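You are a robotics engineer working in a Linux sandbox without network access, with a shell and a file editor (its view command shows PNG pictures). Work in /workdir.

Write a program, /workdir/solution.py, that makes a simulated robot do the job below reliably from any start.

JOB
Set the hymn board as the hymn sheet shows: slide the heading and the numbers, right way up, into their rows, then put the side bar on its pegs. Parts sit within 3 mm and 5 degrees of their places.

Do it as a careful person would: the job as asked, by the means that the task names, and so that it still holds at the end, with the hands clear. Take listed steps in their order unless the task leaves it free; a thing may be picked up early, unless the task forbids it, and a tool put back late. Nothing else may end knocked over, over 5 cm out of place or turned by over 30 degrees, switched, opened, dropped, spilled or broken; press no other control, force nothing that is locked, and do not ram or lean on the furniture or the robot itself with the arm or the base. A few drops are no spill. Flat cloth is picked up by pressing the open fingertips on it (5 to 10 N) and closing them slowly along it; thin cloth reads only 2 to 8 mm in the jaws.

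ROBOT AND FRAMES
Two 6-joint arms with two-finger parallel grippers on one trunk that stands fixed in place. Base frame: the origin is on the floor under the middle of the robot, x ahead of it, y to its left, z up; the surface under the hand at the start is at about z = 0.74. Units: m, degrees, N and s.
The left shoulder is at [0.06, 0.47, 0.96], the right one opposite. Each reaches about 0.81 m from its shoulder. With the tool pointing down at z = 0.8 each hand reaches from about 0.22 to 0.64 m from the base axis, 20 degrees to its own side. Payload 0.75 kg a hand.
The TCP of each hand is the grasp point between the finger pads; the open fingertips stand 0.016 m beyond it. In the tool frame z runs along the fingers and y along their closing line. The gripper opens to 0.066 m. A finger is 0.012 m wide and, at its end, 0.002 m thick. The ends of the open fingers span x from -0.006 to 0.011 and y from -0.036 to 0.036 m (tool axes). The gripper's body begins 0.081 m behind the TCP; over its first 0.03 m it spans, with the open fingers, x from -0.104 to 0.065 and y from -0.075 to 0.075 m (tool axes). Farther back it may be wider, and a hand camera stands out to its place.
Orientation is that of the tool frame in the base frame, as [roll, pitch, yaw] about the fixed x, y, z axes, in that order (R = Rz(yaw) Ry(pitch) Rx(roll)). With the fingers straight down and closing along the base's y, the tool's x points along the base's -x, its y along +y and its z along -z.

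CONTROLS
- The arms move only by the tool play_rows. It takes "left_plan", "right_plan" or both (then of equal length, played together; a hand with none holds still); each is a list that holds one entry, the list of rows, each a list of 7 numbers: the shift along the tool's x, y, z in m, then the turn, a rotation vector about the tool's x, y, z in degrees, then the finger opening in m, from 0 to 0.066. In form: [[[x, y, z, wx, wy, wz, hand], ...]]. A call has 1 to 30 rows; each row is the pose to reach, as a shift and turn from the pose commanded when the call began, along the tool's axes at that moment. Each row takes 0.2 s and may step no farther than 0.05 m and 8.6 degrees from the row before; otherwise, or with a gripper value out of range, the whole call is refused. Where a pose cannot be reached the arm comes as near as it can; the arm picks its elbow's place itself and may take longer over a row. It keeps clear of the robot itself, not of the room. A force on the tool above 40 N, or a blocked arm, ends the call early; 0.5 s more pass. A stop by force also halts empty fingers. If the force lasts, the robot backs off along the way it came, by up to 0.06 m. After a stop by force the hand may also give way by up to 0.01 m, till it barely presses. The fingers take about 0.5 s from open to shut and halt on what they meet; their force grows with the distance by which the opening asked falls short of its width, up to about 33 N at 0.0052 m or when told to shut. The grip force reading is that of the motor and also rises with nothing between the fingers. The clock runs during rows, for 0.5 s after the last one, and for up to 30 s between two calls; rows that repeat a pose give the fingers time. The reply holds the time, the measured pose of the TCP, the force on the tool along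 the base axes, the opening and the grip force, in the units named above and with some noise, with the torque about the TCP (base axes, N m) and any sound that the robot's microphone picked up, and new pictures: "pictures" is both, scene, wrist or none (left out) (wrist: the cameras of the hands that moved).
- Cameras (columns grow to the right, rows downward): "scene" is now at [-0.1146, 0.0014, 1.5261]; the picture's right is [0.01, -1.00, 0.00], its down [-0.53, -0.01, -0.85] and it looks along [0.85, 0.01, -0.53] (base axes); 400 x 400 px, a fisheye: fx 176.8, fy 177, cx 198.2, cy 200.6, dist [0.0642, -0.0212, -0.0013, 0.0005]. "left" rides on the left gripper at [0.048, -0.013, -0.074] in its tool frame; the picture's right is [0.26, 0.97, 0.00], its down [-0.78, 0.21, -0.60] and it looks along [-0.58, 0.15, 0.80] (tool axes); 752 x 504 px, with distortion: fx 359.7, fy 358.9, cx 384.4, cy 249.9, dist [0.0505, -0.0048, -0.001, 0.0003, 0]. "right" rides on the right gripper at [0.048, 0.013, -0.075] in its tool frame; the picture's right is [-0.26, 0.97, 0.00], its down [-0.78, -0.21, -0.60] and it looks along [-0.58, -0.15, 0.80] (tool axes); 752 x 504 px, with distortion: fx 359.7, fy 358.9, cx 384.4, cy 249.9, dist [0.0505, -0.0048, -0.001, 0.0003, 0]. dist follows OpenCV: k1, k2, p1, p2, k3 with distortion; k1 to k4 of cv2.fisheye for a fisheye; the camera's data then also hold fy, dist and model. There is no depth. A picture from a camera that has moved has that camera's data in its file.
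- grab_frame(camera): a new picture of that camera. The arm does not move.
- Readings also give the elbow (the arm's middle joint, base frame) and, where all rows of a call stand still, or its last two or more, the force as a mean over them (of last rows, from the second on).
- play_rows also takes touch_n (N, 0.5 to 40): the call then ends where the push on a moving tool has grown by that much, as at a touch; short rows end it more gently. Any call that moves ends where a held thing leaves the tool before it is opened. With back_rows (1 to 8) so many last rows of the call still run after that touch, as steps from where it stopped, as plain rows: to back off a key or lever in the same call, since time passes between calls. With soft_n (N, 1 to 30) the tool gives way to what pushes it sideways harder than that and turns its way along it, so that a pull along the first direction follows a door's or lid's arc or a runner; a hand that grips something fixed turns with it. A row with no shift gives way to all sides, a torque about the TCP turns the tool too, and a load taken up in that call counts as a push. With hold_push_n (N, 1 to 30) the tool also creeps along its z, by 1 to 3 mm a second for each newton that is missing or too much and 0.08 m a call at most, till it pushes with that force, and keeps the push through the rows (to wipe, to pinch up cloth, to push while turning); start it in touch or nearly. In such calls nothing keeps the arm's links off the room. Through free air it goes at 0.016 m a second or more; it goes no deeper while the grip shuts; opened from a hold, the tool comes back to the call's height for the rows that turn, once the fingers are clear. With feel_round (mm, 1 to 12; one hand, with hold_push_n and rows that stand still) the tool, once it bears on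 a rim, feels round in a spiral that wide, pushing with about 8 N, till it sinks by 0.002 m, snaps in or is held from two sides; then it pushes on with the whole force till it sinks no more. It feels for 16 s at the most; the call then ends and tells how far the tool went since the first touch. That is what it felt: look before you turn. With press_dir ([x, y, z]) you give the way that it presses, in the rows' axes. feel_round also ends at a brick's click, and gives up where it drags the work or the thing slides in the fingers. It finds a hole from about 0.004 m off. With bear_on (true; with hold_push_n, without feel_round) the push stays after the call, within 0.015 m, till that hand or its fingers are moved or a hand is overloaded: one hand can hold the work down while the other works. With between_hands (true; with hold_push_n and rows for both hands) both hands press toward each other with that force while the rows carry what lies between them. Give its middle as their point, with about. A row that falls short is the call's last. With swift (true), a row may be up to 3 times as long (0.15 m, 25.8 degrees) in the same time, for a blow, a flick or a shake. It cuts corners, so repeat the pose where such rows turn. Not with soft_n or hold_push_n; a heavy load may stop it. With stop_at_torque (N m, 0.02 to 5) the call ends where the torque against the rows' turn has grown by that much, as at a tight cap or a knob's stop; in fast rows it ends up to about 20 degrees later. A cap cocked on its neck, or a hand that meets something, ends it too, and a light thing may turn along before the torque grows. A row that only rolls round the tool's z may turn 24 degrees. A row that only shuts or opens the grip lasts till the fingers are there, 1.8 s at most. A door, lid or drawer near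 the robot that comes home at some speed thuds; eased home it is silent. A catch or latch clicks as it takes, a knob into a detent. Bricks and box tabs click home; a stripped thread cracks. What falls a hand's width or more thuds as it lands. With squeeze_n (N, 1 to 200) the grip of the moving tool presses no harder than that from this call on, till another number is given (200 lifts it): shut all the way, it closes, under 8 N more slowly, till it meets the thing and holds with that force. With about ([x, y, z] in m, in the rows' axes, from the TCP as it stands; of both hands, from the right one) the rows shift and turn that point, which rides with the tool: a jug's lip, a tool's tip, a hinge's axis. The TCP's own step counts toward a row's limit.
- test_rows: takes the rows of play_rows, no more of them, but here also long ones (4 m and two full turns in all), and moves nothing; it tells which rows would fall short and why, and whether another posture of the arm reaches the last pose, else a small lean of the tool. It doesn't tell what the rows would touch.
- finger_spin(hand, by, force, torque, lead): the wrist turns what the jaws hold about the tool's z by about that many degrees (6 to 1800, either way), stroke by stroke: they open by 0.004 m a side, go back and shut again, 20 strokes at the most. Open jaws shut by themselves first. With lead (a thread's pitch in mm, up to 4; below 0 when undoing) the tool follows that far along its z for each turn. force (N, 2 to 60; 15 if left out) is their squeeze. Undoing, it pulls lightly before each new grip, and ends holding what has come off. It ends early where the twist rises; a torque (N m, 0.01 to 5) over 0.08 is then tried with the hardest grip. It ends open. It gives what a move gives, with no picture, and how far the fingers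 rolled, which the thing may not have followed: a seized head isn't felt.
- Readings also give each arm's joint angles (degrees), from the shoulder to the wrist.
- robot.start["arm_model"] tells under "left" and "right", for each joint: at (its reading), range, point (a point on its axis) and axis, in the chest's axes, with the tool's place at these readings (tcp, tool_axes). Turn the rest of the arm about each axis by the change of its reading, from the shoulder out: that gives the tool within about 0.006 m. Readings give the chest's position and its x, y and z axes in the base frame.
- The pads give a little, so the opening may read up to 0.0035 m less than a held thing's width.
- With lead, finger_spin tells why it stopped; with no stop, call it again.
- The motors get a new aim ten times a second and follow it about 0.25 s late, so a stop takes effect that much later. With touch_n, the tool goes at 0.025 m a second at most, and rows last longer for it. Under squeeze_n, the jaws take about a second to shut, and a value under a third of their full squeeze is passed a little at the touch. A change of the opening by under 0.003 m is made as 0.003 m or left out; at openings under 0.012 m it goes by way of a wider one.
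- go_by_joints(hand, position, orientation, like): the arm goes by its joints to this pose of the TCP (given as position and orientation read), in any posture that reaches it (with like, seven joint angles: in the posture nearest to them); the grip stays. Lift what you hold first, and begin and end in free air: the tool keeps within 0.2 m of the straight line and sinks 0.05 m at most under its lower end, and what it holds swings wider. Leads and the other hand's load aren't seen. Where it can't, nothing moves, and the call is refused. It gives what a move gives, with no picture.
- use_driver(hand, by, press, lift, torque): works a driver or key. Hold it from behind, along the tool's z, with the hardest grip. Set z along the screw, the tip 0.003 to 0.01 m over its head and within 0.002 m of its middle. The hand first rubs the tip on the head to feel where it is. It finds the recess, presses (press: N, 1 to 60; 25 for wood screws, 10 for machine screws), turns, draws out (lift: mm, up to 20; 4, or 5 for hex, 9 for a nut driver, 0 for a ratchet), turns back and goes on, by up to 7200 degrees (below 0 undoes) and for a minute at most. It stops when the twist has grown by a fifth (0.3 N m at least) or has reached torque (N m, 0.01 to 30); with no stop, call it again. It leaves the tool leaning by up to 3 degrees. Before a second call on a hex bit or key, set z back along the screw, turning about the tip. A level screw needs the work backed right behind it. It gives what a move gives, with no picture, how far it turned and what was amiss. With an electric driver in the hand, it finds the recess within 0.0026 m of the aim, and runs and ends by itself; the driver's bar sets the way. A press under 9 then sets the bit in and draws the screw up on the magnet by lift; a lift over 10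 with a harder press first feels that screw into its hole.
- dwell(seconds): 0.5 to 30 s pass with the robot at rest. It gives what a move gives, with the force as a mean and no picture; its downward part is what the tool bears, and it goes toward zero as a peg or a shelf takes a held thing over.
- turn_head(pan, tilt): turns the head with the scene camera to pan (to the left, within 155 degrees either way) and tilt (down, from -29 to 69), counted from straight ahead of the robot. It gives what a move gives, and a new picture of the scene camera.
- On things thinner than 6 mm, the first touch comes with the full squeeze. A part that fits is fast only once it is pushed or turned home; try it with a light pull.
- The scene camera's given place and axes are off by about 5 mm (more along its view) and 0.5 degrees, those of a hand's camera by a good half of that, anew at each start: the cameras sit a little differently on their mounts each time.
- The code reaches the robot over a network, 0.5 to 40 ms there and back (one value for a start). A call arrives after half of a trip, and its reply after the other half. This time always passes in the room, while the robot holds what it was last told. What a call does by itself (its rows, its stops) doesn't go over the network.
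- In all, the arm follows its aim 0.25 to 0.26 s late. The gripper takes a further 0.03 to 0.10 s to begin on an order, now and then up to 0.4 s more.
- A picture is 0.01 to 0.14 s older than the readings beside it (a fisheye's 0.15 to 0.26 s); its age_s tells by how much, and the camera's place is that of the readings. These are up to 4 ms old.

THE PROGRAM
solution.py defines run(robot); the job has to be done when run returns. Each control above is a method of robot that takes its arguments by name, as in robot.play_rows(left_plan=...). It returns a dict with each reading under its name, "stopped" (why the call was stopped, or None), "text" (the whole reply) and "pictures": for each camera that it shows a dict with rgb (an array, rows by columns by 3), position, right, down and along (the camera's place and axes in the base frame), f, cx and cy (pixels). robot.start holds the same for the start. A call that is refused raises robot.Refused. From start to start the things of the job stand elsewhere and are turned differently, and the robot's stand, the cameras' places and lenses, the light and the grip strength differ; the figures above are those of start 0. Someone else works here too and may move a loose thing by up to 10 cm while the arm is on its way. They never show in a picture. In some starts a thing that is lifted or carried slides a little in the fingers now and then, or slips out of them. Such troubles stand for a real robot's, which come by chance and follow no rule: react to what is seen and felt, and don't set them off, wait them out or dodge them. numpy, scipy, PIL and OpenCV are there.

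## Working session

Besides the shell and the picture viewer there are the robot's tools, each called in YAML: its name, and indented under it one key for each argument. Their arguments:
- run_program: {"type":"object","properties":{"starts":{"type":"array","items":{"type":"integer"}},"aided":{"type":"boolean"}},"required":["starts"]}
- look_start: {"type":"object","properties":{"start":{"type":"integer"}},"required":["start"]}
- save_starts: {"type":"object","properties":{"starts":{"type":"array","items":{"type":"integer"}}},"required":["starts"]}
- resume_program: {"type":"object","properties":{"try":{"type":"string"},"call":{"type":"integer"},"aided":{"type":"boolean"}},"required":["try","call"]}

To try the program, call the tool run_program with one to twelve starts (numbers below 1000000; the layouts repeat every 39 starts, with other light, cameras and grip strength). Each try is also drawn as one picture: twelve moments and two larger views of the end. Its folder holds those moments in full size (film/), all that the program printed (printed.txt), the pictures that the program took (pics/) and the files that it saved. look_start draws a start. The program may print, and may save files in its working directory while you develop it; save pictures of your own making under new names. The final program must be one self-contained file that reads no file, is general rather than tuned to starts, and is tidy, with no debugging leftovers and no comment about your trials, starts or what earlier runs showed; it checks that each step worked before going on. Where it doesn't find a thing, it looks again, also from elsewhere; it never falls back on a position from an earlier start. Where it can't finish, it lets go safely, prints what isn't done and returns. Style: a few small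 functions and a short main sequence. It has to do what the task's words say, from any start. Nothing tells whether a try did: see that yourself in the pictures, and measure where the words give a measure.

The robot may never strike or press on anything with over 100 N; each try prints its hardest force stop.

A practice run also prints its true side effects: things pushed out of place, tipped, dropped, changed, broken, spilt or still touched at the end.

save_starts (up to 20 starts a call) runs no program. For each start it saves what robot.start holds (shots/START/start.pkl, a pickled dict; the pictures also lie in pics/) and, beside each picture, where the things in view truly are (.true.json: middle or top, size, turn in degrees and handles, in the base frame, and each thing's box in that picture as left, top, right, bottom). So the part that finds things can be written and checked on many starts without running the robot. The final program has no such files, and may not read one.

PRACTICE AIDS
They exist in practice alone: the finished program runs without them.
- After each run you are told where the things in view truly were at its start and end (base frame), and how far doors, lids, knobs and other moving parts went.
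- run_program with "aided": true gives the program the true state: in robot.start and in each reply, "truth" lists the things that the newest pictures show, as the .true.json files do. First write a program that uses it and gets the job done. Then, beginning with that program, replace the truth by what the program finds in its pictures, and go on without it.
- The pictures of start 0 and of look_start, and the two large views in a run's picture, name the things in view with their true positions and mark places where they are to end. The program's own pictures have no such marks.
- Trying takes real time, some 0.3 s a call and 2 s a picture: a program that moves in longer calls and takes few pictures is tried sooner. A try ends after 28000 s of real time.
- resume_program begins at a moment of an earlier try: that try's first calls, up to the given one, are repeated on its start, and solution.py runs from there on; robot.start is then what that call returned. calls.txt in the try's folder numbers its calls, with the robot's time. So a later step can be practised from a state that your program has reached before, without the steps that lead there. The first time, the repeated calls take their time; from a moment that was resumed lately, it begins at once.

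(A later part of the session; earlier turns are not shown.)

```bash
cd /workdir && cat src/f_plan.py src/g_steps.py src/h_main.py; cat build.sh dev.py lg.sh
```

```text
# ---------------------------------------------------------------- choosing hands and grips

# How awkward each lean of the hand is: leaning back, its camera sees the work ever more from the side.
LEANS = {20: 0.0, 12: 0.1, 26: 0.1, 31: 0.3, 4: 0.2, -4: 0.4, -12: 0.7, -20: 1.0, -28: 1.5, -36: 2.2, -42: 3.0}
RELAY_COST = 2.5


def grips_for(shape):
    """Grips in the part's frame: how awkward each is, the tool's pose, and whether it suits the part's place."""
    if shape is BAR:
        return [(cost + max(lean, 0) / 40, turn("z", heading) @ grip_on(0, lean, -15, 0, 7), True)
                for lean, cost in LEANS.items() for heading in (90, -90)]
    if shape is HEADING:
        return [(cost + extra, grip_on(heading, lean, x), True)
                for lean, cost in LEANS.items() for heading in (0, 180) for x, extra in ((30, 0), (47, 0.4))]
    return [(cost + 0.3 * (heading % 180 == 0), grip_on(heading, lean), heading % 180 != 0)
            for lean, cost in LEANS.items() for heading in (0, 90, 180, 270)]


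def way_in(shape, row):
    """The poses of a part on its way into the board: where to look, where to aim, and down into its place."""
    if shape is BAR:
        return [shift(45, 0, 45) @ BAR_SEAT, raised(BAR_SEAT, 15), raised(BAR_SEAT, -3)]
    if shape is HEADING:
        return [shift(x, row, FLOOR + z) @ turn("y", -tilt) @ shift(HEADING.size[0] / 2)
                for x, z, tilt in ((70, 18, 3), (68, 4, 3), (68, -1.5, 3), (48, -1.5, 2))]
    return [shift(81, row, FLOOR + z) for z in (18, 4, -1.5)]


def relays(scene, shape):
    """Places on top of the board where a part can be left for the other hand, or for another grip."""
    if shape is BAR:
        places = [shift(x, BAR_SEAT[1, 3] + y * PITCH, LIP_TOP) for x in (-30, 0, 30) for y in (-1.5, -0.5, 0.5, 1.5)]
    else:
        lips = np.clip(RAILS, RAILS[0] + 1.5, RAILS[-1] - 1.5)
        places = [shift(x, y, LIP_TOP) @ turn("z", angle) for y in lips
                  for x in ((-30, 0, 30) if shape is NUMBER else (5, 25)) for angle in (0, 180)]
    return [place for place in places if apply(scene.board @ place, shape.corners[0])[:, 0].min() > 205]


def grip_costs(scene, grips, *poses):
    """For each hand and grip, how awkward it is to hold the part in these poses."""
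    return np.array([[cost + arm.strain(*(pose @ grip for pose in poses)) for cost, grip, _ in grips] for arm in scene.arms])


def entry_costs(scene, grips, board, way):
    return 1.5 * grip_costs(scene, grips, *(board @ pose for pose in way)) + [0 if suits else np.inf for *_, suits in grips]


def next_leg(scene, part, way):
    """The cost of the best route to the part's place, and the hand, grip and way for its first leg."""
    grips = grips_for(part.shape)
    here, there = grip_costs(scene, grips, part.pose, raised(part.pose, 45)), entry_costs(scene, grips, scene.board, way)
    routes = [((here + there).min(), here + there, way)]
    for place in relays(scene, part.shape) if routes[0][0] > RELAY_COST else ():
        stop = grip_costs(scene, grips, scene.board @ place)
        cost = (here + stop).min() + RELAY_COST + (stop + there).min()
        routes.append((cost, here + stop, [raised(place, z) for z in (20, 5, -1.5)]))
    cost, first, way = min(routes, key=lambda route: route[0])
    arm, grip = np.unravel_index(first.argmin(), first.shape)
    return cost, scene.arms[arm], grips[grip][1], way


def best_stroke(scene, start, end, leans=LEANS):
    """The cost, hand and posture for moving two fingertips, set along x, from one pose to another."""
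    hands = [(cost, grip_on(heading, lean)) for lean, cost in leans.items() for heading in (90, -90)]
    return min(((cost + arm.strain(start @ hand, end @ hand), arm, hand) for arm in scene.arms for cost, hand in hands),
               key=lambda stroke: stroke[0])


def pusher(x, row, opening):
    """Fingertips that push a row: the right one behind the card's edge, while the left one rides on its face."""
    return shift(x, row, FLOOR + 1.1) @ turn("y", np.degrees(1.9 / opening)) @ shift(-opening / 2)


def place_to_work(scene, shape, row):
    """Where the board has to lie for a row to be in easy reach: as near to its first place as will do."""
    def cost(board):
        stroke = best_stroke(scene, board @ pusher(104, row, 23), board @ pusher(46, row, 23))
        return max(entry_costs(scene, grips_for(shape), board, way_in(shape, row)).min(), stroke[0])

    if cost(scene.origin) < 3:
        near = np.linalg.norm(scene.board[:2, 3] - scene.origin[:2, 3]) < 25
        return scene.board if near and cost(scene.board) < 4 else scene.origin
    pulled = [shift(-pull) @ scene.origin for pull in range(30, 151, 15)]
    good = [board for board in pulled if cost(shift(15) @ board) < 2] or [min(pulled, key=cost)]
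    return scene.board if cost(scene.board) < 2.5 else good[0]


# ---------------------------------------------------------------- steps

def on_board(scene, part):
    return inv(scene.board) @ part.pose


def observe(scene, arm, part=None, need_board=True):
    """Measures the part, and the board if the hand is over it, in one picture."""
    shot, cover = arm.look(), [(part.shape, part.pose)] if part else []
    if np.all(np.abs(apply(inv(scene.board), arm.pose[:3, 3])[:2]) < (175, 210)):
        fit = Fit(shot, scene.model, scene.board, CLOSE, 14, cover)
        note("  board", fit.share, fit.count, fit.pose, untwist(inv(scene.board) @ fit.pose))
        if fit.share > 0.42 and (need_board or fit.count > 80):
            scene.board = fit.pose
        elif need_board:
            raise Trouble("the board is not where it was")
    if part:
        outline, fit = part.fit(shot, part.pose, NEAR, 18, [(scene.model, raised(scene.board, -2))])
        note("  part", outline.share, fit.share, fit.count, inv(scene.board) @ fit.pose, untwist(inv(part.pose) @ fit.pose), untwist(inv(fit.pose) @ outline.pose))
        if part.face is not None: note("  face", read_face(shot, fit.pose) @ part.face)
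        if fit.share < 0.55 or (part.face is not None and arm.asked and read_face(shot, fit.pose) @ part.face < 0.86):
            raise Trouble("a part is not where it was")
        part.pose = fit.pose
        if outline.share > 0.92 and arm.asked and part.shape is not BAR:
            part.pose = outline.pose
            part.learn(shot)


def check_hold(scene, arm, part, hold, need_board=False):
    """Measures how the part sits in the fingers now."""
    part.pose = arm.pose @ inv(hold)
    observe(scene, arm, part, need_board)
    return inv(part.pose) @ arm.pose


def take(scene, arm, part, grip):
    """Looks at the part from close by and closes the fingers on it; gives the tool's pose in the part's frame."""
    width = part.shape.size[:2] @ np.abs(grip[:2, 1])
    arm.asked = 66
    scene.go(arm, raised(part.pose @ grip, 32))
    observe(scene, arm, part, need_board=False)
    arm.grip(min(width + 14, 66))
    arm.move(raised(part.pose @ grip, 1), speed=30)
    ok = arm.settle(part.pose @ grip, (1.5, 1.5, 0.6), part.pose)
    note("  at", ok, inv(part.pose) @ arm.pose @ inv(grip))
    arm.grip(0, squeeze_n=30 if part.shape is BAR else 8)
    note("  shut", arm.opening, inv(part.pose) @ arm.pose @ inv(grip))
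    if abs(arm.opening - width) > 4:
        raise Trouble("the fingers missed the part")
    return inv(part.pose) @ arm.pose


def let_go(arm):
    """Opens the fingers a little, lifts them clear and opens them fully."""
    if arm.asked == 0:
        arm.grip(min(arm.opening + 7, 66))
    arm.slide(raised(arm.pose, 32), speed=50)
    arm.grip(66)


def put(scene, arm, part, hold, way, within):
    """Brings the held part down its way, `within` so many mm; lifts it and aims anew if it has not gone in."""
    points = [[0, y, 0] for y in (-PEG_SPAN, PEG_SPAN)] if part.shape is BAR else [[19 - part.shape.size[0] / 2, 0, 0]]

    def off(pose):
        return np.abs(apply(inv(scene.board) @ arm.pose @ inv(hold), points) - apply(pose, points)).max(0)

    scene.go(arm, scene.board @ way[0] @ hold)
    for _ in range(6):
        hold = check_hold(scene, arm, part, hold, need_board=True)
        clear = raised(way[1], 14)
        arm.slide(scene.board @ clear @ hold, scene.board @ raised(way[1], 1) @ hold, speed=25)
        ok = arm.settle(scene.board @ way[1] @ hold, within, scene.board, apply(inv(hold), points))
        note("  aim", ok, inv(scene.board @ way[1]) @ arm.pose @ inv(hold))
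        if np.all(off(way[1]) < 1.5 * np.array(within)):
            for pose in way[2:]:
                arm.slide(scene.board @ pose @ hold, speed=12)
                note("  down", inv(scene.board @ pose) @ arm.pose @ inv(hold), arm.force)
            hold = check_hold(scene, arm, part, hold)
            note("  miss", off(way[-1]))
            if np.all(off(way[-1]) < (6, 1.3 * within[1] + 0.6, 6)):
                let_go(arm)
                return observe(scene, arm, part, need_board=False)
            arm.slide(*(scene.board @ pose @ hold for pose in way[-2:0:-1]), speed=25)
        arm.slide(scene.board @ clear @ hold, scene.board @ way[0] @ hold, speed=40)
    raise Trouble("the part does not go in")


def carry(scene, part, way):
    """Takes the part one leg farther; if that fails while the hand still holds it, puts it back."""
    cost, arm, grip, leg = next_leg(scene, part, way)
    within = (2.5, 2.5, 2) if leg is not way else (0.5, 0.5, 1.5) if part.shape is BAR else (1.2, 0.5, 1.2)
    note("carry", part.shape.size[0], cost, arm.name, tool_angles(grip), grip[:2, 3], leg[-1])
    if np.isinf(cost):
        raise Trouble("no hand can bring the part to its place")
    hold, source = take(scene, arm, part, grip), part.pose
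    try:
        arm.move(raised(arm.pose, 35), speed=60)
        hold = check_hold(scene, arm, part, hold)
        put(scene, arm, part, hold, leg, within)
    except Trouble:
        if arm.asked == 0:
            part.pose = arm.pose @ inv(hold)
        if arm.asked == 0 and arm.opening > 30:
            arm.travel(raised(source @ hold, 12))
            arm.slide(raised(source @ hold, -1), speed=15)
            part.pose = source
        raise


def push(scene, card, row, stop):
    """Pushes a card that lies between the rails to the left, until its right edge is at `stop`."""
    def stroke():
        start = on_board(scene, card)[0, 3] + card.shape.size[0] / 2 + 4
        opening, end = (62, EDGE - 14) if start > EDGE + 3 else (23, stop)
        return opening, scene.board @ pusher(start, row, opening), scene.board @ pusher(end, row, opening)

    opening, start, end = stroke()
    cost, arm, hand = best_stroke(scene, start, end)
    note("push", cost, arm.name, tool_angles(hand), opening)
    if np.isinf(cost):
        raise Trouble("no hand can push this row")
    scene.go(arm, raised(start @ hand, 25))
    observe(scene, arm, card)
    opening, start, end = stroke()
    arm.grip(opening)
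    arm.move(raised(start @ hand, 6), speed=30)
    arm.settle(raised(start @ hand, 6), (1.5, 2.5, 2.5), scene.board)
    arm.slide(raised(start @ hand, -3.5), speed=15)
    note("  press", inv(start) @ arm.pose @ inv(hand), arm.force, arm.opening)
    arm.slide(raised(end @ hand, -3.5), speed=30)
    note("  pushed", inv(end) @ arm.pose @ inv(hand), arm.force)
    edge = apply(inv(scene.board) @ arm.pose @ inv(hand), [opening / 2, 0, 0])[0]
    card.pose = scene.board @ shift(edge - card.shape.size[0] / 2, row, FLOOR)
    let_go(arm)
    observe(scene, arm, card)


def shift_board(scene, goal):
    """Slides the board along the table, with two fingertips set behind a rail."""
    for _ in range(4):
        travel = goal[:3, 3] - scene.board[:3, 3]
        if abs(travel @ scene.board[:3, 1]) < 13:
            return
        strokes = []
        for row in ROWS:
            hook = shift(-8, row + 9 * np.sign(travel @ scene.board[:3, 1]), (RAIL_TOP if row in scene.filled else FLOOR) - 5)
            end = shift(*4 * unit(travel[:2])) @ levelled(goal, scene.board[2, 3]) @ hook
            cost, arm, hand = best_stroke(scene, scene.board @ hook, shift(*25 * unit(travel[:2])) @ end, {0: 0, 10: 0.1, -10: 0.3, 20: 0.5, -20: 1})
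            strokes.append((cost + 3 * (row in scene.filled), arm, hook @ hand, end @ hand))
        cost, arm, hook, end = min(strokes, key=lambda stroke: stroke[0])
        note("shift", travel, cost, arm.name, hook)
        if np.isinf(cost):
            raise Trouble("no hand can shift the board")
        scene.go(arm, raised(scene.board @ hook, 45))
        observe(scene, arm)
        arm.grip(56)
        arm.move(raised(scene.board @ hook, 14), speed=40)
        arm.slide(scene.board @ hook, speed=15)
        start = arm.pose
        arm.shove(end)
        scene.board = shift(*arm.pose[:2, 3] - start[:2, 3]) @ scene.board
        let_go(arm)
        scene.board = find_again(scene, scene.model, levelled(scene.board, TABLE))
    if abs((goal - scene.board)[:3, 3] @ scene.board[:3, 1]) > 30:
        raise Trouble("the board does not slide")


def keep_trying(scene, part, step):
    """Repeats a step until it reports success; after trouble, frees the hands and finds board and part anew."""
    for _ in range(14):
        try:
            if step():
                return
        except Trouble as trouble:
            print("trying again:", trouble)
            note("trouble")
            free_hands(scene)
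            scene.board = find_again(scene, scene.model, levelled(scene.board, TABLE))
            part.pose = find_bar(scene, levelled(part.pose, TABLE)) if part.shape is BAR else find_card(scene, part)
    raise Trouble("a part could not be set")


def free_hands(scene):
    for arm in scene.arms:
        if arm.asked < 66 or arm.pose[2, 3] < TABLE + 60:
            let_go(arm)


def set_card(scene, card, row):
    """Lays a card between the rails of a row and pushes it in, behind those that are there."""
    total = card.shape.size[0] + np.ptp(scene.filled.get(row, [0]))

    def step():
        x, y, z, *tilt, yaw = untwist(shift(0, -row, -FLOOR) @ on_board(scene, card))
        edge = x + card.shape.size[0] / 2
        if abs(y) > 1.8 or abs(yaw) > 4 or abs(z) > 2.2 or not HOME < x < EDGE + 3:
            shift_board(scene, place_to_work(scene, card.shape, row))
            carry(scene, card, way_in(card.shape, row))
        elif edge > max(52, HOME + total + 2.4):
            push(scene, card, row, max(45, HOME + total - 8))
        else:
            scene.filled[row] = (edge - total, edge)
            scene.model = board_shape(scene.filled.items())
            note("SET", row, edge)
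            return True

    keep_trying(scene, card, step)


def set_bar(scene):
    bar = Part(BAR, find_bar(scene))

    def step():
        holes = [[0, y, 0] for y in (-PEG_SPAN, PEG_SPAN)]
        if np.abs(apply(on_board(scene, bar), holes) - apply(BAR_SEAT, holes)).max() < 3:
            note("SET bar", on_board(scene, bar))
            return True
        carry(scene, bar, way_in(BAR, None))

    keep_trying(scene, bar, step)


# ---------------------------------------------------------------- the job

def set_hymn_board(scene):
    meet_board(scene)
    heading, numbers = collect_cards(scene)
    digits = read_sheet(scene, numbers)
    checkpoint(scene, heading, numbers, digits)
    set_card(scene, heading, ROWS[0])
    for digit, row in zip(digits, np.repeat(ROWS[1:], 3)):
        card = min(filter(digit.alike, numbers), key=lambda card: next_leg(scene, card, way_in(NUMBER, row))[0])
        numbers.remove(card)
        set_card(scene, card, row)
    shift_board(scene, scene.origin)
    set_bar(scene)


def run(robot):
    scene = Scene(robot)
    try:
        for arm in scene.arms:
            arm.sync()
        set_hymn_board(scene)
    except Trouble as trouble:
        print("The job is not done:", trouble)
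    free_hands(scene)
    for arm in scene.arms:
        arm.travel(arm.park)
#!/bin/bash
# usage: build.sh [extra files]
cd /workdir; cat src/[a-z]_*.py "$@" > solution.py; cat src/[a-z]_*.py > lib.py; python3 -c "import ast;ast.parse(open('solution.py').read())"


import pickle, os
np.set_printoptions(suppress=True, linewidth=220, precision=2)
LOG = []
SPY = []


def flat(p):
    return np.r_[p[:3, 3], Rotation.from_matrix(p[:3, :3]).as_euler('xyz', degrees=True)]


def note(*items):
    def show(x):
        if isinstance(x, np.ndarray):
            return str((flat(x) if x.shape == (4, 4) else x).round(2 if x.shape != (4, 4) else 1)).replace('  ', ' ').replace('  ', ' ')
        return f'{x:.2f}' if isinstance(x, float) else str(x)
    print(f'{SPY[0].n if SPY else ""}/{sum(l["kind"] == "look" for l in LOG) - 1}', *map(show, items))


class Spy:
    def __init__(self, robot):
        self.r, self.start, self.Refused, self.n = robot, robot.start, robot.Refused, 0
        SPY[:] = [self]
        if 'left' not in robot.start.get('pictures', {}) or 'right' not in robot.start['pictures']:
            self.start = dict(robot.dwell(seconds=0.5))
            self.start['pictures'] = {h: robot.grab_frame(camera=h)['pictures'][h] for h in ('left', 'right')}

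    def __getattr__(self, name):
        def call(**k):
            r = getattr(self.r, name)(**k)
            self.n += 1
            LOG.append(dict(kind='call', n=self.n, name=name, args=k, r={a: b for a, b in r.items() if a != 'pictures'}))
            if k.get('camera') == 'scene':
                LOG.append(dict(kind='look', tag='scene', h='scene', n=self.n, pic=r['pictures']['scene']))
            return r
        return call


_look = Arm.look
def look(self, tag=''):
    import sys
    s = _look(self)
    LOG.append(dict(kind='look', tag=tag or sys._getframe(1).f_code.co_name, h=self.name, q=self.q, pose=s.pose, tool=self.pose, opening=self.opening, n=self.robot.n, pic=s.lens))
    return s
Arm.look = look


def dump():
    for l in LOG:
        if l['kind'] == 'look' and 'rgb' in l['pic']:
            l['pic'] = dict(l['pic']); l['pic']['jpg'] = cv2.imencode('.jpg', l['pic'].pop('rgb'), [cv2.IMWRITE_JPEG_QUALITY, 95, cv2.IMWRITE_JPEG_SAMPLING_FACTOR, cv2.IMWRITE_JPEG_SAMPLING_FACTOR_444])[1]
    pickle.dump(LOG, open('log.pkl', 'wb'))


def trace(*items):
    LOG.append(dict(kind='trace', items=items))


def checkpoint(*state):
    pass


_run = run
def run(robot):
    try:
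        _run(Spy(robot))
    finally:
        dump()
#!/bin/bash
# lg.sh RUN_START [regex] [from] [to]
f=$(ls -d runs/0*${1%_*}_start${1#*_})/printed.txt
grep -v -E "calib|solve| card |face " $f | grep -E "${2:-.}" | awk -v a=${3:-0} -v b=${4:-99999} '{n=$1+0; if(n>0)c=n; if(c>=a&&c<=b)print}' | sed -e 's/  */ /g; s/\[ /[/g; s/ \]/]/g; s/\. / /g; s/\.\]/]/g' | cut -c1-${W:-125}
```

```bash
cd /workdir && ls && ls runs | tail -30 && cat feas2.py th.py lay.py rl.py vl.py ov.py dev_bar.py
```

```text
D.pkl
D2.pkl
ba.py
ba2.py
build.sh
cal.py
dev.py
dev_bar.py
dev_exp.py
f2.py
fa.txt
fake.py
fake2.py
fb.txt
feas.py
feas2.py
fitboard.py
fitfing.py
geo.py
kin.py
lay.py
lg.sh
lib.py
mont.py
ov.py
pb.pkl
pf.pkl
pics
pl.py
rl.py
runs
shots
solution.py
src
src_v0
st.py
start0
t1.py
t10.py
t11.py
t12.py
t13.py
t14.py
t15.py
t2.py
t3.py
t4.py
t5.py
t6.py
t7.py
t8.py
t9.py
th.py
tik.py
tik2.py
tik3.py
tik4.py
tik5.py
tik6.py
tj.py
tk.py
tn.py
tn2.py
tob.py
tq.py
truthlib.py
ts.py
v
vl.py
x1.py
x2.py
x3.py
x4.py
x5.py
x6.py
x7.py
x8.py
xlib.py
007_start0
008_start0
009_start0
010_start0
011_start0
012_start0
013_start0
014_start0
015_start0
016_start0
017_start0
018_start0
019_start0
020_start0
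020_start13
021_start0
022_start0
023_start0
024_start0
025_start1
025_start2
025_start3
025_start4
025_start6
025_start7
026_start7
027_start7
028_start7
029_start7
030_start7
from lib import *
import lib,pickle,sys,time
lib.note=lambda *a:None
from truthlib import things
exec(open('feas.py').read().split('def P(t)')[1].join(['def P(t)','']).split('LE=')[0]); exec('def layout'+open('feas.py').read().split('def layout')[1].split('if __name__')[0])
class R: pass
r=R(); r.start=pickle.load(open('shots/0/start.pkl','rb'))
def lean(g): return round(-tool_angles(g)[1]) if abs(tool_angles(g)[2])<90 else 99
for s in ([int(a) for a in sys.argv[1:]] or range(39)):
    t=time.time()
    sc=Scene(r); B,C,H,Bar=layout(s); sc.board=sc.origin=B; out=[]
    def route(part,way):
        o=''
        for k in range(3):
            c,a,g,w=next_leg(sc,part,way)
            if np.isinf(c): return 'INF'
            o+=f'{a.name[0]}{lean(g)}'
            if k==0: c0=c
            if w is way: return o+(f'({c0:.0f})' if c0>4.5 else '')
            part.pose=sc.board@raised(w[-1],1.5)
        return o+'LOOP'
    def pull(shape,row):
        b=place_to_work(sc,shape,row); d=b[0,3]-sc.board[0,3]; sc.board=b
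        if abs(d)>1: out.append(f'[{d:+.0f}]')
    pull(HEADING,ROWS[0]); out.append('H:'+route(Part(HEADING,H),way_in(HEADING,ROWS[0])))
    out.append('p%.1f'%best_stroke(sc,sc.board@pusher(166,ROWS[0],62),sc.board@pusher(94,ROWS[0],62))[0])
    for d,row in zip('147235382514',np.repeat(ROWS[1:],3)):
        pull(NUMBER,row)
        cs=[c for c in C if c[0]==d]
        c=cs[0] if len(cs)==1 else min(cs,key=lambda c:next_leg(sc,Part(NUMBER,c[1]),way_in(NUMBER,row))[0])
        C=[x for x in C if x is not c]; out.append(route(Part(NUMBER,c[1]),way_in(NUMBER,row)))
    sc.board=sc.origin
    Bar=Bar@turn('z',0 if Bar[:3,0]@B[:3,0]>0 else 180)
    print(s,B[:2,3].round(),*out,'B:'+route(Part(BAR,Bar),way_in(BAR,None)),round(time.time()-t),flush=True)
from lib import *
import pickle
from truthlib import things
class R: pass
r=R(); r.start=pickle.load(open('shots/0/start.pkl','rb')); a=Arm(r,'right')
def P(t): return shift(t['centre'][0]*1000,t['centre'][1]*1000,t['foot_top_z'][0]*1000)@turn('z',t['yaw'])
for s in range(39):
    H=P([t for t in things(s) if t['name']=='heading card'][0]); out=[]
    for skews,lim in (((0,),115),((0,-18),115),((0,-18),140)):
        best=[]
        for h,sg in ((0,-1),(180,1)):
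            for lean in (0,4,8,12,16,20,24,28,32,36,42):
                for x in (15,30,47):
                    for sk in skews:
                        T=H@shift(x)@turn('z',sk)@grip_on(h,sg*lean)
                        b=apply(T,Arm.BULK); low=b[b[:,2]<860]; ex=(H[1,3]-low[:,1]).max()
                        if np.isfinite(a.strain(T)) and ex<lim: best.append((round(a.joints(T)[2]),h,lean,x,sk,round(ex)))
        out.append(max(best) if best else None)
    if out[0] is None or out[0][0]<62: print(s,H[:2,3],round(yaw_of(H)),*out)
import json,glob,numpy as np
for s in range(39):
    T={}
    for f in glob.glob(f'shots/{s}/pics/*.true.json'):
        d=json.load(open(f))
        for t in (d if isinstance(d,list) else d.get('things',d)):
            T[(t['name'],tuple(t['centre']))]=t
    T=list(T.values())
    def f(n): return [(int(t['centre'][0]*1000),int(t['centre'][1]*1000),int(t['yaw'])) for t in T if t['name']==n]
    others=[(t['name'],) for t in T if t['name'] not in('hymn board','side bar','number card','heading card','card rest')]
    print(s,'B',*f('hymn board'),'bar',*f('side bar'),'H',*f('heading card'),'rests',*f('card rest'), others[:3])
import pickle,glob,cv2,numpy as np
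def rundir(r):
    r=str(r).split('_'); return glob.glob(f'/workdir/runs/{int(r[0]):03d}_start'+(r[1] if len(r)>1 else '*'))[0]
def load(r):
    L=pickle.load(open(rundir(r)+'/log.pkl','rb'))
    return L,[l for l in L if l['kind']=='look']
def pic(l):
    if 'rgb' not in l['pic']: l['pic']['rgb']=cv2.imdecode(l['pic']['jpg'],cv2.IMREAD_COLOR)
    return l['pic']
def shot(l):
    from lib import Shot,finger_cover,camera_pose
    if l['h']=='scene': return Shot(pic(l),camera_pose(l['pic']))
    return Shot(pic(l),l['pose'],[(finger_cover(l['opening']),l['tool'])])
import cv2,numpy as np,sys
from mont import mont
from rl import *
L,P=load(sys.argv[1])
if len(sys.argv)==2: print([(i,l['tag'],l['n']) for i,l in enumerate(P)]); sys.exit()
idx=[int(a) for a in sys.argv[2].split(',')]; sc=float(sys.argv[3]) if len(sys.argv)>3 else .6; cols=int(sys.argv[4]) if len(sys.argv)>4 else 3
ims=[]
for i in idx:
    im=cv2.resize((255*(pic(P[i])['rgb'][:,:,::-1]/255.)**.8).astype(np.uint8),(int(752*sc),int(504*sc)),interpolation=cv2.INTER_AREA)
    cv2.putText(im,f"{i} {P[i]['tag']} {P[i]['h'][0]}",(5,18),0,.6,(0,255,0),2); ims.append(im)
cv2.imwrite('v/a.png',mont(ims,cols))
import cv2,numpy as np
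from lib import *
def overlay(s,shape,pose,cover=(),sc=2,im=None):
    if im is None: im=cv2.resize((255*(s.lens['rgb'][:,:,::-1]/255.)**.7).astype(np.uint8),None,fx=sc,fy=sc,interpolation=cv2.INTER_CUBIC)
    p,n,c=visible_edges(s,shape,pose,cover); px=s.project(apply(pose,p)); gap,found=seek_edges(s,px,n,c,2.5)
    for q,g,f in zip(px,gap,found):
        cv2.circle(im,tuple(int(round(v)) for v in (q+.5)*sc-.5),1,(0,255,0) if f and abs(g)<1 else (0,0,255),-1)
    return im


def set_hymn_board(scene):
    global BOARD
    scene.filled = {row: (-58, 56) for row in ROWS}
    BOARD = scene.model = board_shape(scene.filled.items())
    meet_board(scene)
    set_bar(scene)
```

View /workdir/start0/pics/000_scene.png

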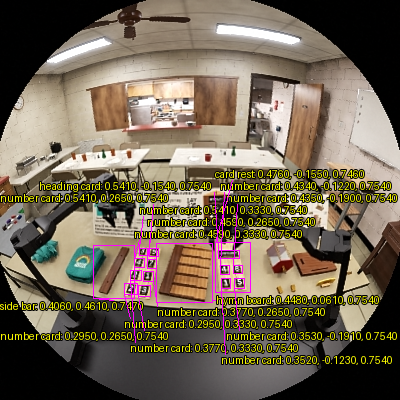

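```bash
cd /workdir && python3 lay.py | cut -c1-200; ls runs/022_start0 runs/022_start0/film; cat fake2.py | head -70
```

```text
0 B (448, 61, -98) bar (406, 461, 85) H (541, -154, -88) rests (476, -155, -89) []
1 B (431, 46, -84) bar (438, 387, -91) H (490, -228, -102) rests (412, 264, -87) []
2 B (524, -62, -86) bar (564, 336, -105) H (579, -300, -86) rests (521, 163, -95) []
3 B (391, 27, -89) bar (362, 383, 75) H (450, -270, -96) rests (374, 229, -91) []
4 B (434, 39, -87) bar (408, 419, -101) H (499, -176, -84) rests (433, -182, -85) []
5 B (529, 98, 95) bar (575, 463, -84) H (617, -123, -83) rests (511, 333, -89) []
6 B (436, 141, -88) bar (482, 542, -90) H (530, -80, -96) rests (467, 377, -90) []
7 B (457, 115, -90) bar (459, 458, -98) H (485, -97, -88) rests (403, 318, -91) []
8 B (449, -48, -84) bar (449, 351, -101) H (517, -282, -77) rests (430, 178, -94) []
9 B (583, 61, -90) bar (621, 403, -95) H (635, -180, -74) rests [('folded teal t-shirt',)]
10 B (469, 50, -89) bar (481, 455, 87) H (543, -190, -71) rests (465, 248, -91) []
11 B (483, -60, -92) bar (483, 337, -104) H (601, -315, -101) rests (505, 161, -90) []
12 B (456, -28, -92) bar (402, 370, 78) H (530, -285, -79) rests (465, -296, -80) []
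13 B (550, -44, -86) bar (523, 367, -86) H (634, -288, -88) rests (564, 219, -101) []
14 B (500, 154, -83) bar (508, 554, 93) H (605, -99, -89) rests (479, 375, -90) []
15 B (451, -50, -87) bar (432, 355, 83) H (470, -277, -87) rests (405, -279, -88) []
16 B (558, 122, -89) bar (579, 494, -93) H (609, -148, -103) rests (545, -132, -104) []
17 B (432, 58, 86) bar (405, 483, -88) H (512, -191, -99) rests (444, 313, -88) []
18 B (431, 67, -89) bar (418, 448, -93) H (520, -168, -82) rests (454, -176, -83) []
19 B (438, 112, -95) bar (427, 512, 91) H (573, -103, -89) rests (416, 332, -87) []
20 B (535, 46, -85) bar (569, 434, -77) H (617, -209, -93) rests (533, 278, -91) []
21 B (479, 58, -85) bar (482, 459, 86) H (532, -213, -88) rests (466, -213, -89) []
22 B (453, -24, -89) bar (427, 390, -111) H (494, -251, -95) rests (429, -244, -96) []
23 B (500, 7, -89) bar (504, 390, -94) H (576, -252, -80) rests (471, 224, -84) []
24 B (372, 61, -87) bar (378, 421, 90) H (446, -216, -104) rests (402, 262, -89) []
25 B (434, 7, -84) bar (472, 402, 105) H (498, -249, -87) rests (433, -252, -88) []
26 B (527, 18, -90) bar (548, 391, -104) H (603, -261, -101) rests (561, 225, -88) []
27 B (529, 108, -84) bar (534, 457, -84) H (618, -169, -108) rests (512, 333, -90) []
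28 B (526, 43, -90) bar (537, 393, -102) H (579, -218, -100) rests (515, -205, -101) []
29 B (454, 120, -87) bar (404, 509, -73) H (506, -149, -97) rests (409, 336, -88) []
30 B (550, 117, -89) bar (542, 452, -90) H (641, -151, -106) rests (509, 325, -87) []
31 B (494, -23, -91) bar (450, 330, -101) H (582, -275, -85) rests (516, -280, -86) []
32 B (526, 95, -86) bar (576, 475, -104) H (604, -150, -97) rests (557, 313, -94) []
33 B (501, 70, -89) bar (450, 439, -108) H (544, -130, -85) rests (478, -135, -86) []
34 B (477, 22, -86) bar (527, 392, -84) H (575, -229, -76) rests (463, 235, -89) []
35 B (417, 151, -90) bar (409, 506, -85) H (503, -60, -94) rests (465, 364, -83) []
36 B (447, -12, -91) bar (449, 380, -103) H (527, -259, -102) rests (473, 217, -90) []
37 B (474, 63, -92) bar (455, 441, -107) H (558, -210, -95) rests (502, 279, -86) []
38 B (549, -4, -92) bar (570, 398, 75) H (575, -205, -88) rests (534, 242, -88) []
runs/022_start0:
calls.txt
film
film.png
log.pkl
pics
printed.txt
solution.py

runs/022_start0/film:
00_0s.png
01_46s.png
02_136s.png
03_223s.png
04_428s.png
05_660s.png
06_909s.png
07_1121s.png
08_1447s.png
09_1761s.png
10_2157s.png
11_2177s.png
from fake import *
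import sys
def make(centre=0.5,cost=(.35,)*6,slackf=.7,minstep=.06,rot=.7,gain=1.0,learn=0):
  class A(Arm):
    def settle(self, pose, within, frame, points=((3, 0, TIP_Z),), tries=12):
        def miss_at(q):
            now = self.tool(q)
            return np.r_[np.ravel((apply(pose, points) - apply(now, points)) @ frame[:3, :3] / within),
                         untwist(inv(now) @ pose)[3:] / rot]
        for _ in range(tries):
            miss = miss_at(self.q)
            if np.abs(miss).max() < 1: return True
            slopes = np.stack([miss - miss_at(self.q + 0.1 * e) for e in np.eye(6)], 1) / 0.1
            choices = [np.linalg.lstsq(slopes * used, miss, rcond=None)[0] * used for used in itertools.product((0, 1), repeat=6) if any(used)]
            nudge = gain*min(choices, key=lambda c: np.sum((miss - slopes @ c) ** 2) + np.dot(cost,c!=0))
            way, command, rest = np.sign(nudge), inverse(self.side, self.command), self.q + self.lead(self.q, 0)
            slack = np.maximum(way * (command - rest), slackf * (self.lead(self.q, 1) - self.lead(self.q, 0)))
            goal = np.where(way == 0, command+centre*(rest-command), rest + way * (slack + np.maximum(np.abs(nudge), minstep)))
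            self.play([goal, goal])
        return np.abs(miss_at(self.q)).max() < 1
  return A
def score(cls,N=40):
    out=[]
    for q in ([32,60,42,18,72,114],[35,48,60,18,72,114],[20,35,85,10,60,100]):
        for within in ((1.2,.5,1.2),(1.5,1.5,.6)):
            R=np.array([trial(cls,s,q,within) for s in range(N)]); out.append((R[:,0].mean(),R[:,1].mean()))
    return np.array(out)
np.set_printoptions(suppress=True,precision=2,linewidth=200)
if __name__=='__main__':
  for k in (dict(centre=0),dict(centre=.5),dict(centre=1),dict(centre=1,slackf=.9),dict(centre=1,slackf=.5),dict(centre=1,rot=1.0),dict(centre=1,gain=.7),dict(centre=1,cost=(.2,1.5,.5,.2,.2,.2)),dict(centre=1,cost=(0,0,0,0,0,0)),dict(centre=1,minstep=.15)):
    o=score(make(**k)); print(k,o.mean(0),o[:,1],flush=True)
```

```bash
cd /workdir && cat fake.py; W=150 ./lg.sh 22_0 . 60 215
```

```text
import pickle,lib
from lib import *
lib.note=lambda *a:None; lib.trace=lambda *a:None
START=pickle.load(open('shots/0/start.pkl','rb'))
class Fake:
    def __init__(s,seed,q):
        s.start=START; s.r=np.random.default_rng(seed); s.q=np.array(q,float); s.cmd=forward(-1,s.q); s.aim=s.cmd.copy(); s.n=0
        s.fb=s.r.normal(1,.15,6); s.fs=s.r.normal(1,.06,6); s.off=s.r.normal(0,.05,6); s.band=np.array([1.1]*3+[.21]*3)
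    def tick(s,T):
        e=np.r_[T[:3,3]-s.aim[:3,3],Rotation.from_matrix(T[:3,:3]@s.aim[:3,:3].T).as_rotvec(degrees=True)]
        step=np.round(e/(2*s.band))*2*s.band*s.r.uniform(.75,1.1,6)
        big=np.abs(e)>3*s.band; step[big]=(e+s.r.uniform(-1,1,6)*s.band)[big]
        if step.any(): step[:3]+=s.r.normal(0,.25,3)
        A=np.eye(4); A[:3,3]=s.aim[:3,3]+step[:3]; A[:3,:3]=Rotation.from_rotvec(step[3:],degrees=True).as_matrix()@s.aim[:3,:3]; s.aim=A
        qi=inverse(-1,A); g=gravity_load(-1,qi); c=qi+Arm.SAG*g*s.fs+s.off; b=(Arm.FRICTION+Arm.LOAD_FRICTION*np.abs(g))*s.fb
        s.q=np.clip(s.q,c-b,c+b)
    def reply(s):
        T=forward(-1,s.q); s.n+=1
        return dict(right_position=(T[:3,3]/1000).round(4),right_orientation=Rotation.from_matrix(T[:3,:3]).as_euler('xyz',degrees=True).round(1),right_grip_width=.066,right_contact_force=[0,0,0],stopped=None)
    def play_rows(s,right_plan,**k):
        c0=last=s.cmd
        for row in right_plan[0]:
            s.cmd=c0@twist(np.array(row[:6])*[1000,1000,1000,1,1,1]); d=untwist(inv(last)@s.cmd)
            if np.abs(d).max()>1e-6: s.tick(s.cmd)
            last=s.cmd
        return s.reply()
def trial(cls,seed,q,within):
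    f=Fake(seed,q); a=cls(f,'right'); goal=forward(-1,q); f.q=inverse(-1,shift(0,0,20)@goal); f.cmd=f.aim=forward(-1,f.q); a.note(f.reply()); a.command=f.cmd
    a.slide(raised(goal,30),speed=60); a.slide(raised(goal,14),raised(goal,1),speed=25); e0=a.pose[:3,3]-goal[:3,3]; n=f.n
    ok=a.settle(goal,within,turn('z',-90)); n=f.n-n
    a.slide(raised(goal,-5.5),speed=12)
    return np.r_[ok,n,e0,(a.pose@[3,0,TIP_Z,1]-raised(goal,-5.5)@[3,0,TIP_Z,1])[:3]]
def bench(cls,N=40):
    np.set_printoptions(suppress=True,precision=2,linewidth=200)
    for q in ([32,60,42,18,72,114],[35,48,60,18,72,114],[20,35,85,10,60,100]):
        for within in ((1.2,.5,1.2),(1.5,1.5,.6)):
            R=np.array([trial(cls,s,q,within) for s in range(N)])
            print(q[2],within,'ok %.2f n %.1f'%(R[:,0].mean(),R[:,1].mean()),'arrive',np.sqrt((R[:,2:5]**2).mean(0)),'after',np.sqrt((R[:,5:]**2).mean(0)))
if __name__=='__main__': bench(Arm)
60/17 find [398.2 55.4 740 0 0 -96.6] 0.79 537 [469.6 54.3 740.2 0.1 -0.5 -95.2]
60/17 shift [-60.48 6.14 -0.17] 0.00 left [-8 -33.4 23.2 180 0 90]
62/18 board 0.57 263 [470.5 56.1 739.6 -0 -0.2 -95.1] [-1.9 0.73 -0.56 -0.11 0.35 0.16]
66/18 lag [-19.6 -9.71 -6.99] [11.1 -5.6 -1.3]
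67/18 lag [-15.45 -7.66 -6.61] [11.8 0.5 10.8]
68/18 lag [0.91 0.54 -6.8] [9.4 2.3 8.8]
72/19 find [404.1 61.5 740 0 0 -95.1] 0.80 780 [351.5 63.7 739.8 0.3 -0.7 -93.9]
72/19 shift [57.63 -3.3 0.18] 0.00 left [-8 -15.4 23.2 180 0 90]
74/20 board 0.65 306 [351.9 67.6 738.8 -0 -0.1 -93.7] [-3.86 0.12 -0.96 -0.29 0.56 0.24]
78/20 lag [26.68 17.29 -4.31] [-15.3 6.5 11.4]
79/20 lag [4.8 9.36 -5.64] [-15.2 4.4 12.6]
80/20 lag [-2.58 2.01 -5.96] [-6.7 -6.7 11.6]
84/21 find [415.6 59.2 740 0 0 -93.7] 0.77 673 [408.3 54.6 739.9 0.2 -0.5 -95.6]
84/21 carry 114.00 0.00 right [180 -20 -0] [36.67 -0] [105 100.8 12.5 0 -2 0]
88/22 part 0.96 0.84 576 [194.7 162.1 9.7 1.6 1.5 8.6] [1.4 -1.28 0.27 2.47 0.48 -0.34] [-0.12 0.27 0.94 -1.01 -0.32 0.05]
102/22 at False [-0.2 0.2 1.1 0 0 -0.4]
103/22 shut 51.60 [-1.4 -3.5 0.7 -0.2 -0.1 0.6]
105/23 part 0.98 0.92 560 [194.9 158.5 45.2 1 1.5 9.3] [-0.79 -3.69 0.19 0.53 0.37 0.41] [0.1 -0.1 -0.52 -0.7 -0.55 0.12]
107/24 board 0.88 49 [409.7 55.7 740.2 0.1 -0.6 -95.5] [-1.21 1.3 0.32 -0.07 -0.06 0.1]
107/24 part 0.86 0.92 561 [128.6 98.4 33.3 0.2 -3 -0.1] [-0.06 -0.41 -0.2 0.12 -0.02 0.08] [0.08 -0.07 -0.48 -1.31 -0.58 0.06]
113/24 aim True [-0.3 0.5 -0.8 -0.1 -0.1 0]
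114/24 down [0.4 -0.7 0.8 -0.2 -0.2 0.1] [-1.3 -1 2.2]
115/24 down [4.5 0.9 -1.5 -0.4 -0.3 -0.1] [-7.6 -6.3 1.3]
116/25 board 0.61 50 [409.8 56.5 739.4 0.3 -0.5 -95.5] [-0.86 -0.05 -0.78 0.23 0.12 0.04]
116/25 part 0.75 0.93 562 [110.4 101.1 12.8 0.1 0.1 0.2] [0.01 -0.58 1.1 0.74 2.53 0.37] [0.02 0.01 -0.34 -1.56 -0.5 -0.06]
116/25 miss [5.38 0.16 1.73]
120/26 board 0.71 84 [409.8 56.3 739.7 0.5 -0.4 -95.4] [0.22 0.05 0.32 0.16 0.1 0.01]
120/26 part 0.79 0.95 638 [110 101.1 11.3 0.7 0.6 0.3] [-0.14 0.02 -1.11 0.75 0.58 0.09] [0.27 0.09 0.53 -1.93 1.5 -0.23]
120/26 push 0.04 right [90 -20 -0] 62
124/27 board 0.67 133 [409.9 56.7 739.6 0.4 -0.4 -95.4] [-0.4 0.11 -0.07 -0.11 -0.01 0.03]
124/27 part 0.75 0.96 547 [110.2 101.1 11 0.2 0.6 0.2] [-0.27 0.2 -0.51 -0.68 0.04 -0.06] [0.17 -0.04 0.06 -0.41 -0.73 0.13]
127/27 press [-2.1 0.9 -0.7 0.1 0.2 0] [-6.9 -7.9 7.1] 62.60
128/27 pushed [1.8 3.3 -0.3 -0.1 0 -0.2] [-9.7 -13.3 4]
131/28 board 0.74 319 [410.2 55.7 739.7 0.1 -0.3 -95.3] [0.98 0.33 0.06 -0.24 0.06 0.15]
131/28 part 0.68 0.95 620 [37.5 101.4 11.5 0.4 0.9 -0.2] [-0.54 1.09 -0.95 0.19 1 -0.05] [-0.27 0.64 2.77 -1.31 -3.9 0.5]
131/28 push 0.30 right [90 -31 -0] 23
133/29 board 0.64 230 [409.9 55.6 739.8 0.1 -0.3 -95.4] [0.15 -0.25 0.05 -0.03 -0.03 -0.1]
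133/29 part 0.64 0.95 405 [37 101.5 11.1 -0.1 1 -0.1] [-0.22 -0.19 -0.34 -0.52 0.07 -0.01] [1.04 0.36 3.86 0.74 -3.63 -0.34]
136/29 press [-0.9 1.8 -0.5 0.3 0.4 -0.2] [-6.1 -8 6.3] 21.70
137/29 pushed [6.3 7 0.7 0 -0.4 -0.9] [-11.6 -17.3 7.5]
140/30 board 0.65 258 [411.6 57.5 739.8 -0 -0.2 -94.8] [-2.09 1.51 0.1 -0.13 0.17 0.57]
140/30 part 0.94 0.96 472 [-1.1 101.5 11.4 -0.1 1.1 -0.2] [-0.55 2.21 -0.76 -0.21 1.24 0.41] [0.27 -0.11 -0.61 0.86 -0.83 0.05]
140/30 SET 100.80 56.16
140/30 shift [42.52 2.91 0.16] 0.00 left [-8 -15.4 23.2 180 0 90]
143/31 board 0.60 292 [409.7 60.3 739.2 -0 -0.2 -94.7] [-2.66 -2.13 -0.63 -0.01 0.02 0.12]
147/31 lag [20.53 13.75 -5.6] [-16.8 8.8 10.6]
148/31 lag [7.47 11.88 -5.81] [-17 7 10.8]
149/31 lag [7.34 10.47 -6.46] [-6.9 -8.8 14.4]
153/32 find [451 50.6 740 0 0 -94.7] 0.79 690 [443.2 47.5 739.9 0.2 -0.6 -95.7]
153/32 shift [10.93 12.9 0.13] 0.00 left [-8 -15.4 23.2 180 0 90]
155/33 board 0.68 328 [443.3 50.8 739 -0 -0.2 -95.5] [-3.24 -0.18 -0.82 -0.27 0.42 0.25]
159/33 lag [11.39 12.9 -4.03] [-0.1 -5.4 8.3]
160/33 lag [4.9 5.34 -4.23] [0.8 -7.5 11.5]
161/33 lag [5.19 5.04 -4.32] [-2.6 -7.8 9.9]
165/34 find [450.8 59.6 740 0 0 -95.5] 0.78 669 [443.7 47.3 739.9 0.2 -0.6 -95.7]
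165/34 shift [10.42 13.14 0.13] 0.00 left [-8 -15.4 23.2 180 0 90]
167/35 board 0.69 334 [443.5 50.8 738.9 -0 -0.2 -95.6] [-3.46 -0.56 -0.93 -0.22 0.42 0.18]
171/35 lag [12.79 13.29 -4.13] [-0.8 -5 10.6]
172/35 lag [4.8 6.02 -4.43] [-12.8 4.8 7.4]
173/35 lag [4.58 5.41 -4.53] [-0.6 -9.5 11.2]
177/36 find [452 59.1 740 0 0 -95.6] 0.77 659 [443.9 47.3 740.2 0.2 -0.6 -95.8]
177/36 shift [10.2 13.1 -0.18] 0.00 left [-8 -15.4 23.2 180 0 90]
179/37 board 0.68 323 [444 50.6 739.1 -0 -0.2 -95.6] [-3.32 -0.26 -1.03 -0.23 0.4 0.23]
183/37 lag [9.35 11.8 -3.82] [0.1 -4.2 8.8]
184/37 lag [4.05 1.93 -4.02] [-1.8 -4.3 -1.1]
188/38 find [452.2 63 740 0 0 -95.6] 0.79 683 [444.3 47.5 740.1 0.2 -0.6 -95.8]
188/38 carry 38.00 0.00 right [90 -20 -0] [-0 -6.67] [81 39.8 10.5 0 0 0]
191/39 part 0.98 0.72 164 [181.1 -65.6 7.3 0.4 -1.2 8] [0.18 0.57 -0.25 0.2 -1.67 0.07] [0.31 0.29 2.98 -0.1 1.6 -0.09]
194/39 at True [0.1 0.5 0.5 -0.2 -0 -0.1]
195/39 shut 37.60 [-0.3 2.1 0.9 0.1 0.2 0]
197/40 part 0.97 0.89 201 [180.5 -64.4 46.4 0.8 0.2 8.3] [-0.41 -0.09 0.01 0.13 -0.5 0.13] [-0.04 0.07 0.01 0.14 0.65 -0.15]
199/41 board 0.83 174 [445.7 49.1 740.1 0.2 -0.1 -95.7] [-1.75 1.22 0.04 -0.01 0.42 0.14]
199/41 part 0.77 0.90 203 [85.1 38.6 29.8 0.8 -0.4 -0.4] [-0.1 -0.11 0.17 0.89 0.09 -0.09] [-0.01 0.98 2.8 0.82 0.2 0.37]
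202/41 aim True [-0 0.3 -0.3 0 0.2 0.1]
203/41 down [0.2 0.4 1.4 0 0.1 -0.1] [-6.6 -7.9 5.2]
204/42 board 0.85 154 [445.6 49.4 739.7 0.3 -0.3 -95.7] [-0.28 -0.06 -0.4 0.08 -0.14 -0.02]
204/42 part 0.78 0.92 208 [81.5 40.1 11.2 -0.2 0.1 -0.1] [-0.04 -0.14 -0.83 -0.14 -0.14 -0.06] [1.28 1.27 4.08 -1.14 0.59 0.18]
204/42 miss [0.47 0.33 0.69]
208/43 board 0.79 280 [445.7 49.1 739.9 0.2 -0.2 -95.7] [0.3 0.11 0.24 -0.08 0.09 0]
208/43 part 0.74 0.96 216 [81.9 39.9 10.5 0.1 0.2 -0.3] [0.79 -0.07 -0.62 0.27 0.13 -0.2] [0.07 0.21 1.08 -0.85 -2.77 0.11]
208/43 push 0.10 right [90 -20 -0] 23
210/44 board 0.76 248 [445.9 49.7 739.9 0.2 -0.3 -95.8] [-0.61 0.08 -0.02 0.04 -0.07 -0.09]
210/44 part 0.76 0.98 220 [82.2 40 10.5 0.5 0.4 -0.4] [-0.32 0.01 0.13 0.37 0.17 -0.11] [0.4 0.36 1.74 -1.21 -3.43 0.28]
214/44 press [0.3 0.2 -0.5 0.1 0.1 -0.1] [-5.8 -7.3 6.2] 23.90
215/44 pushed [3.3 4.8 0.1 0.1 -0 -0.4] [-8.6 -14.2 6.3]
```

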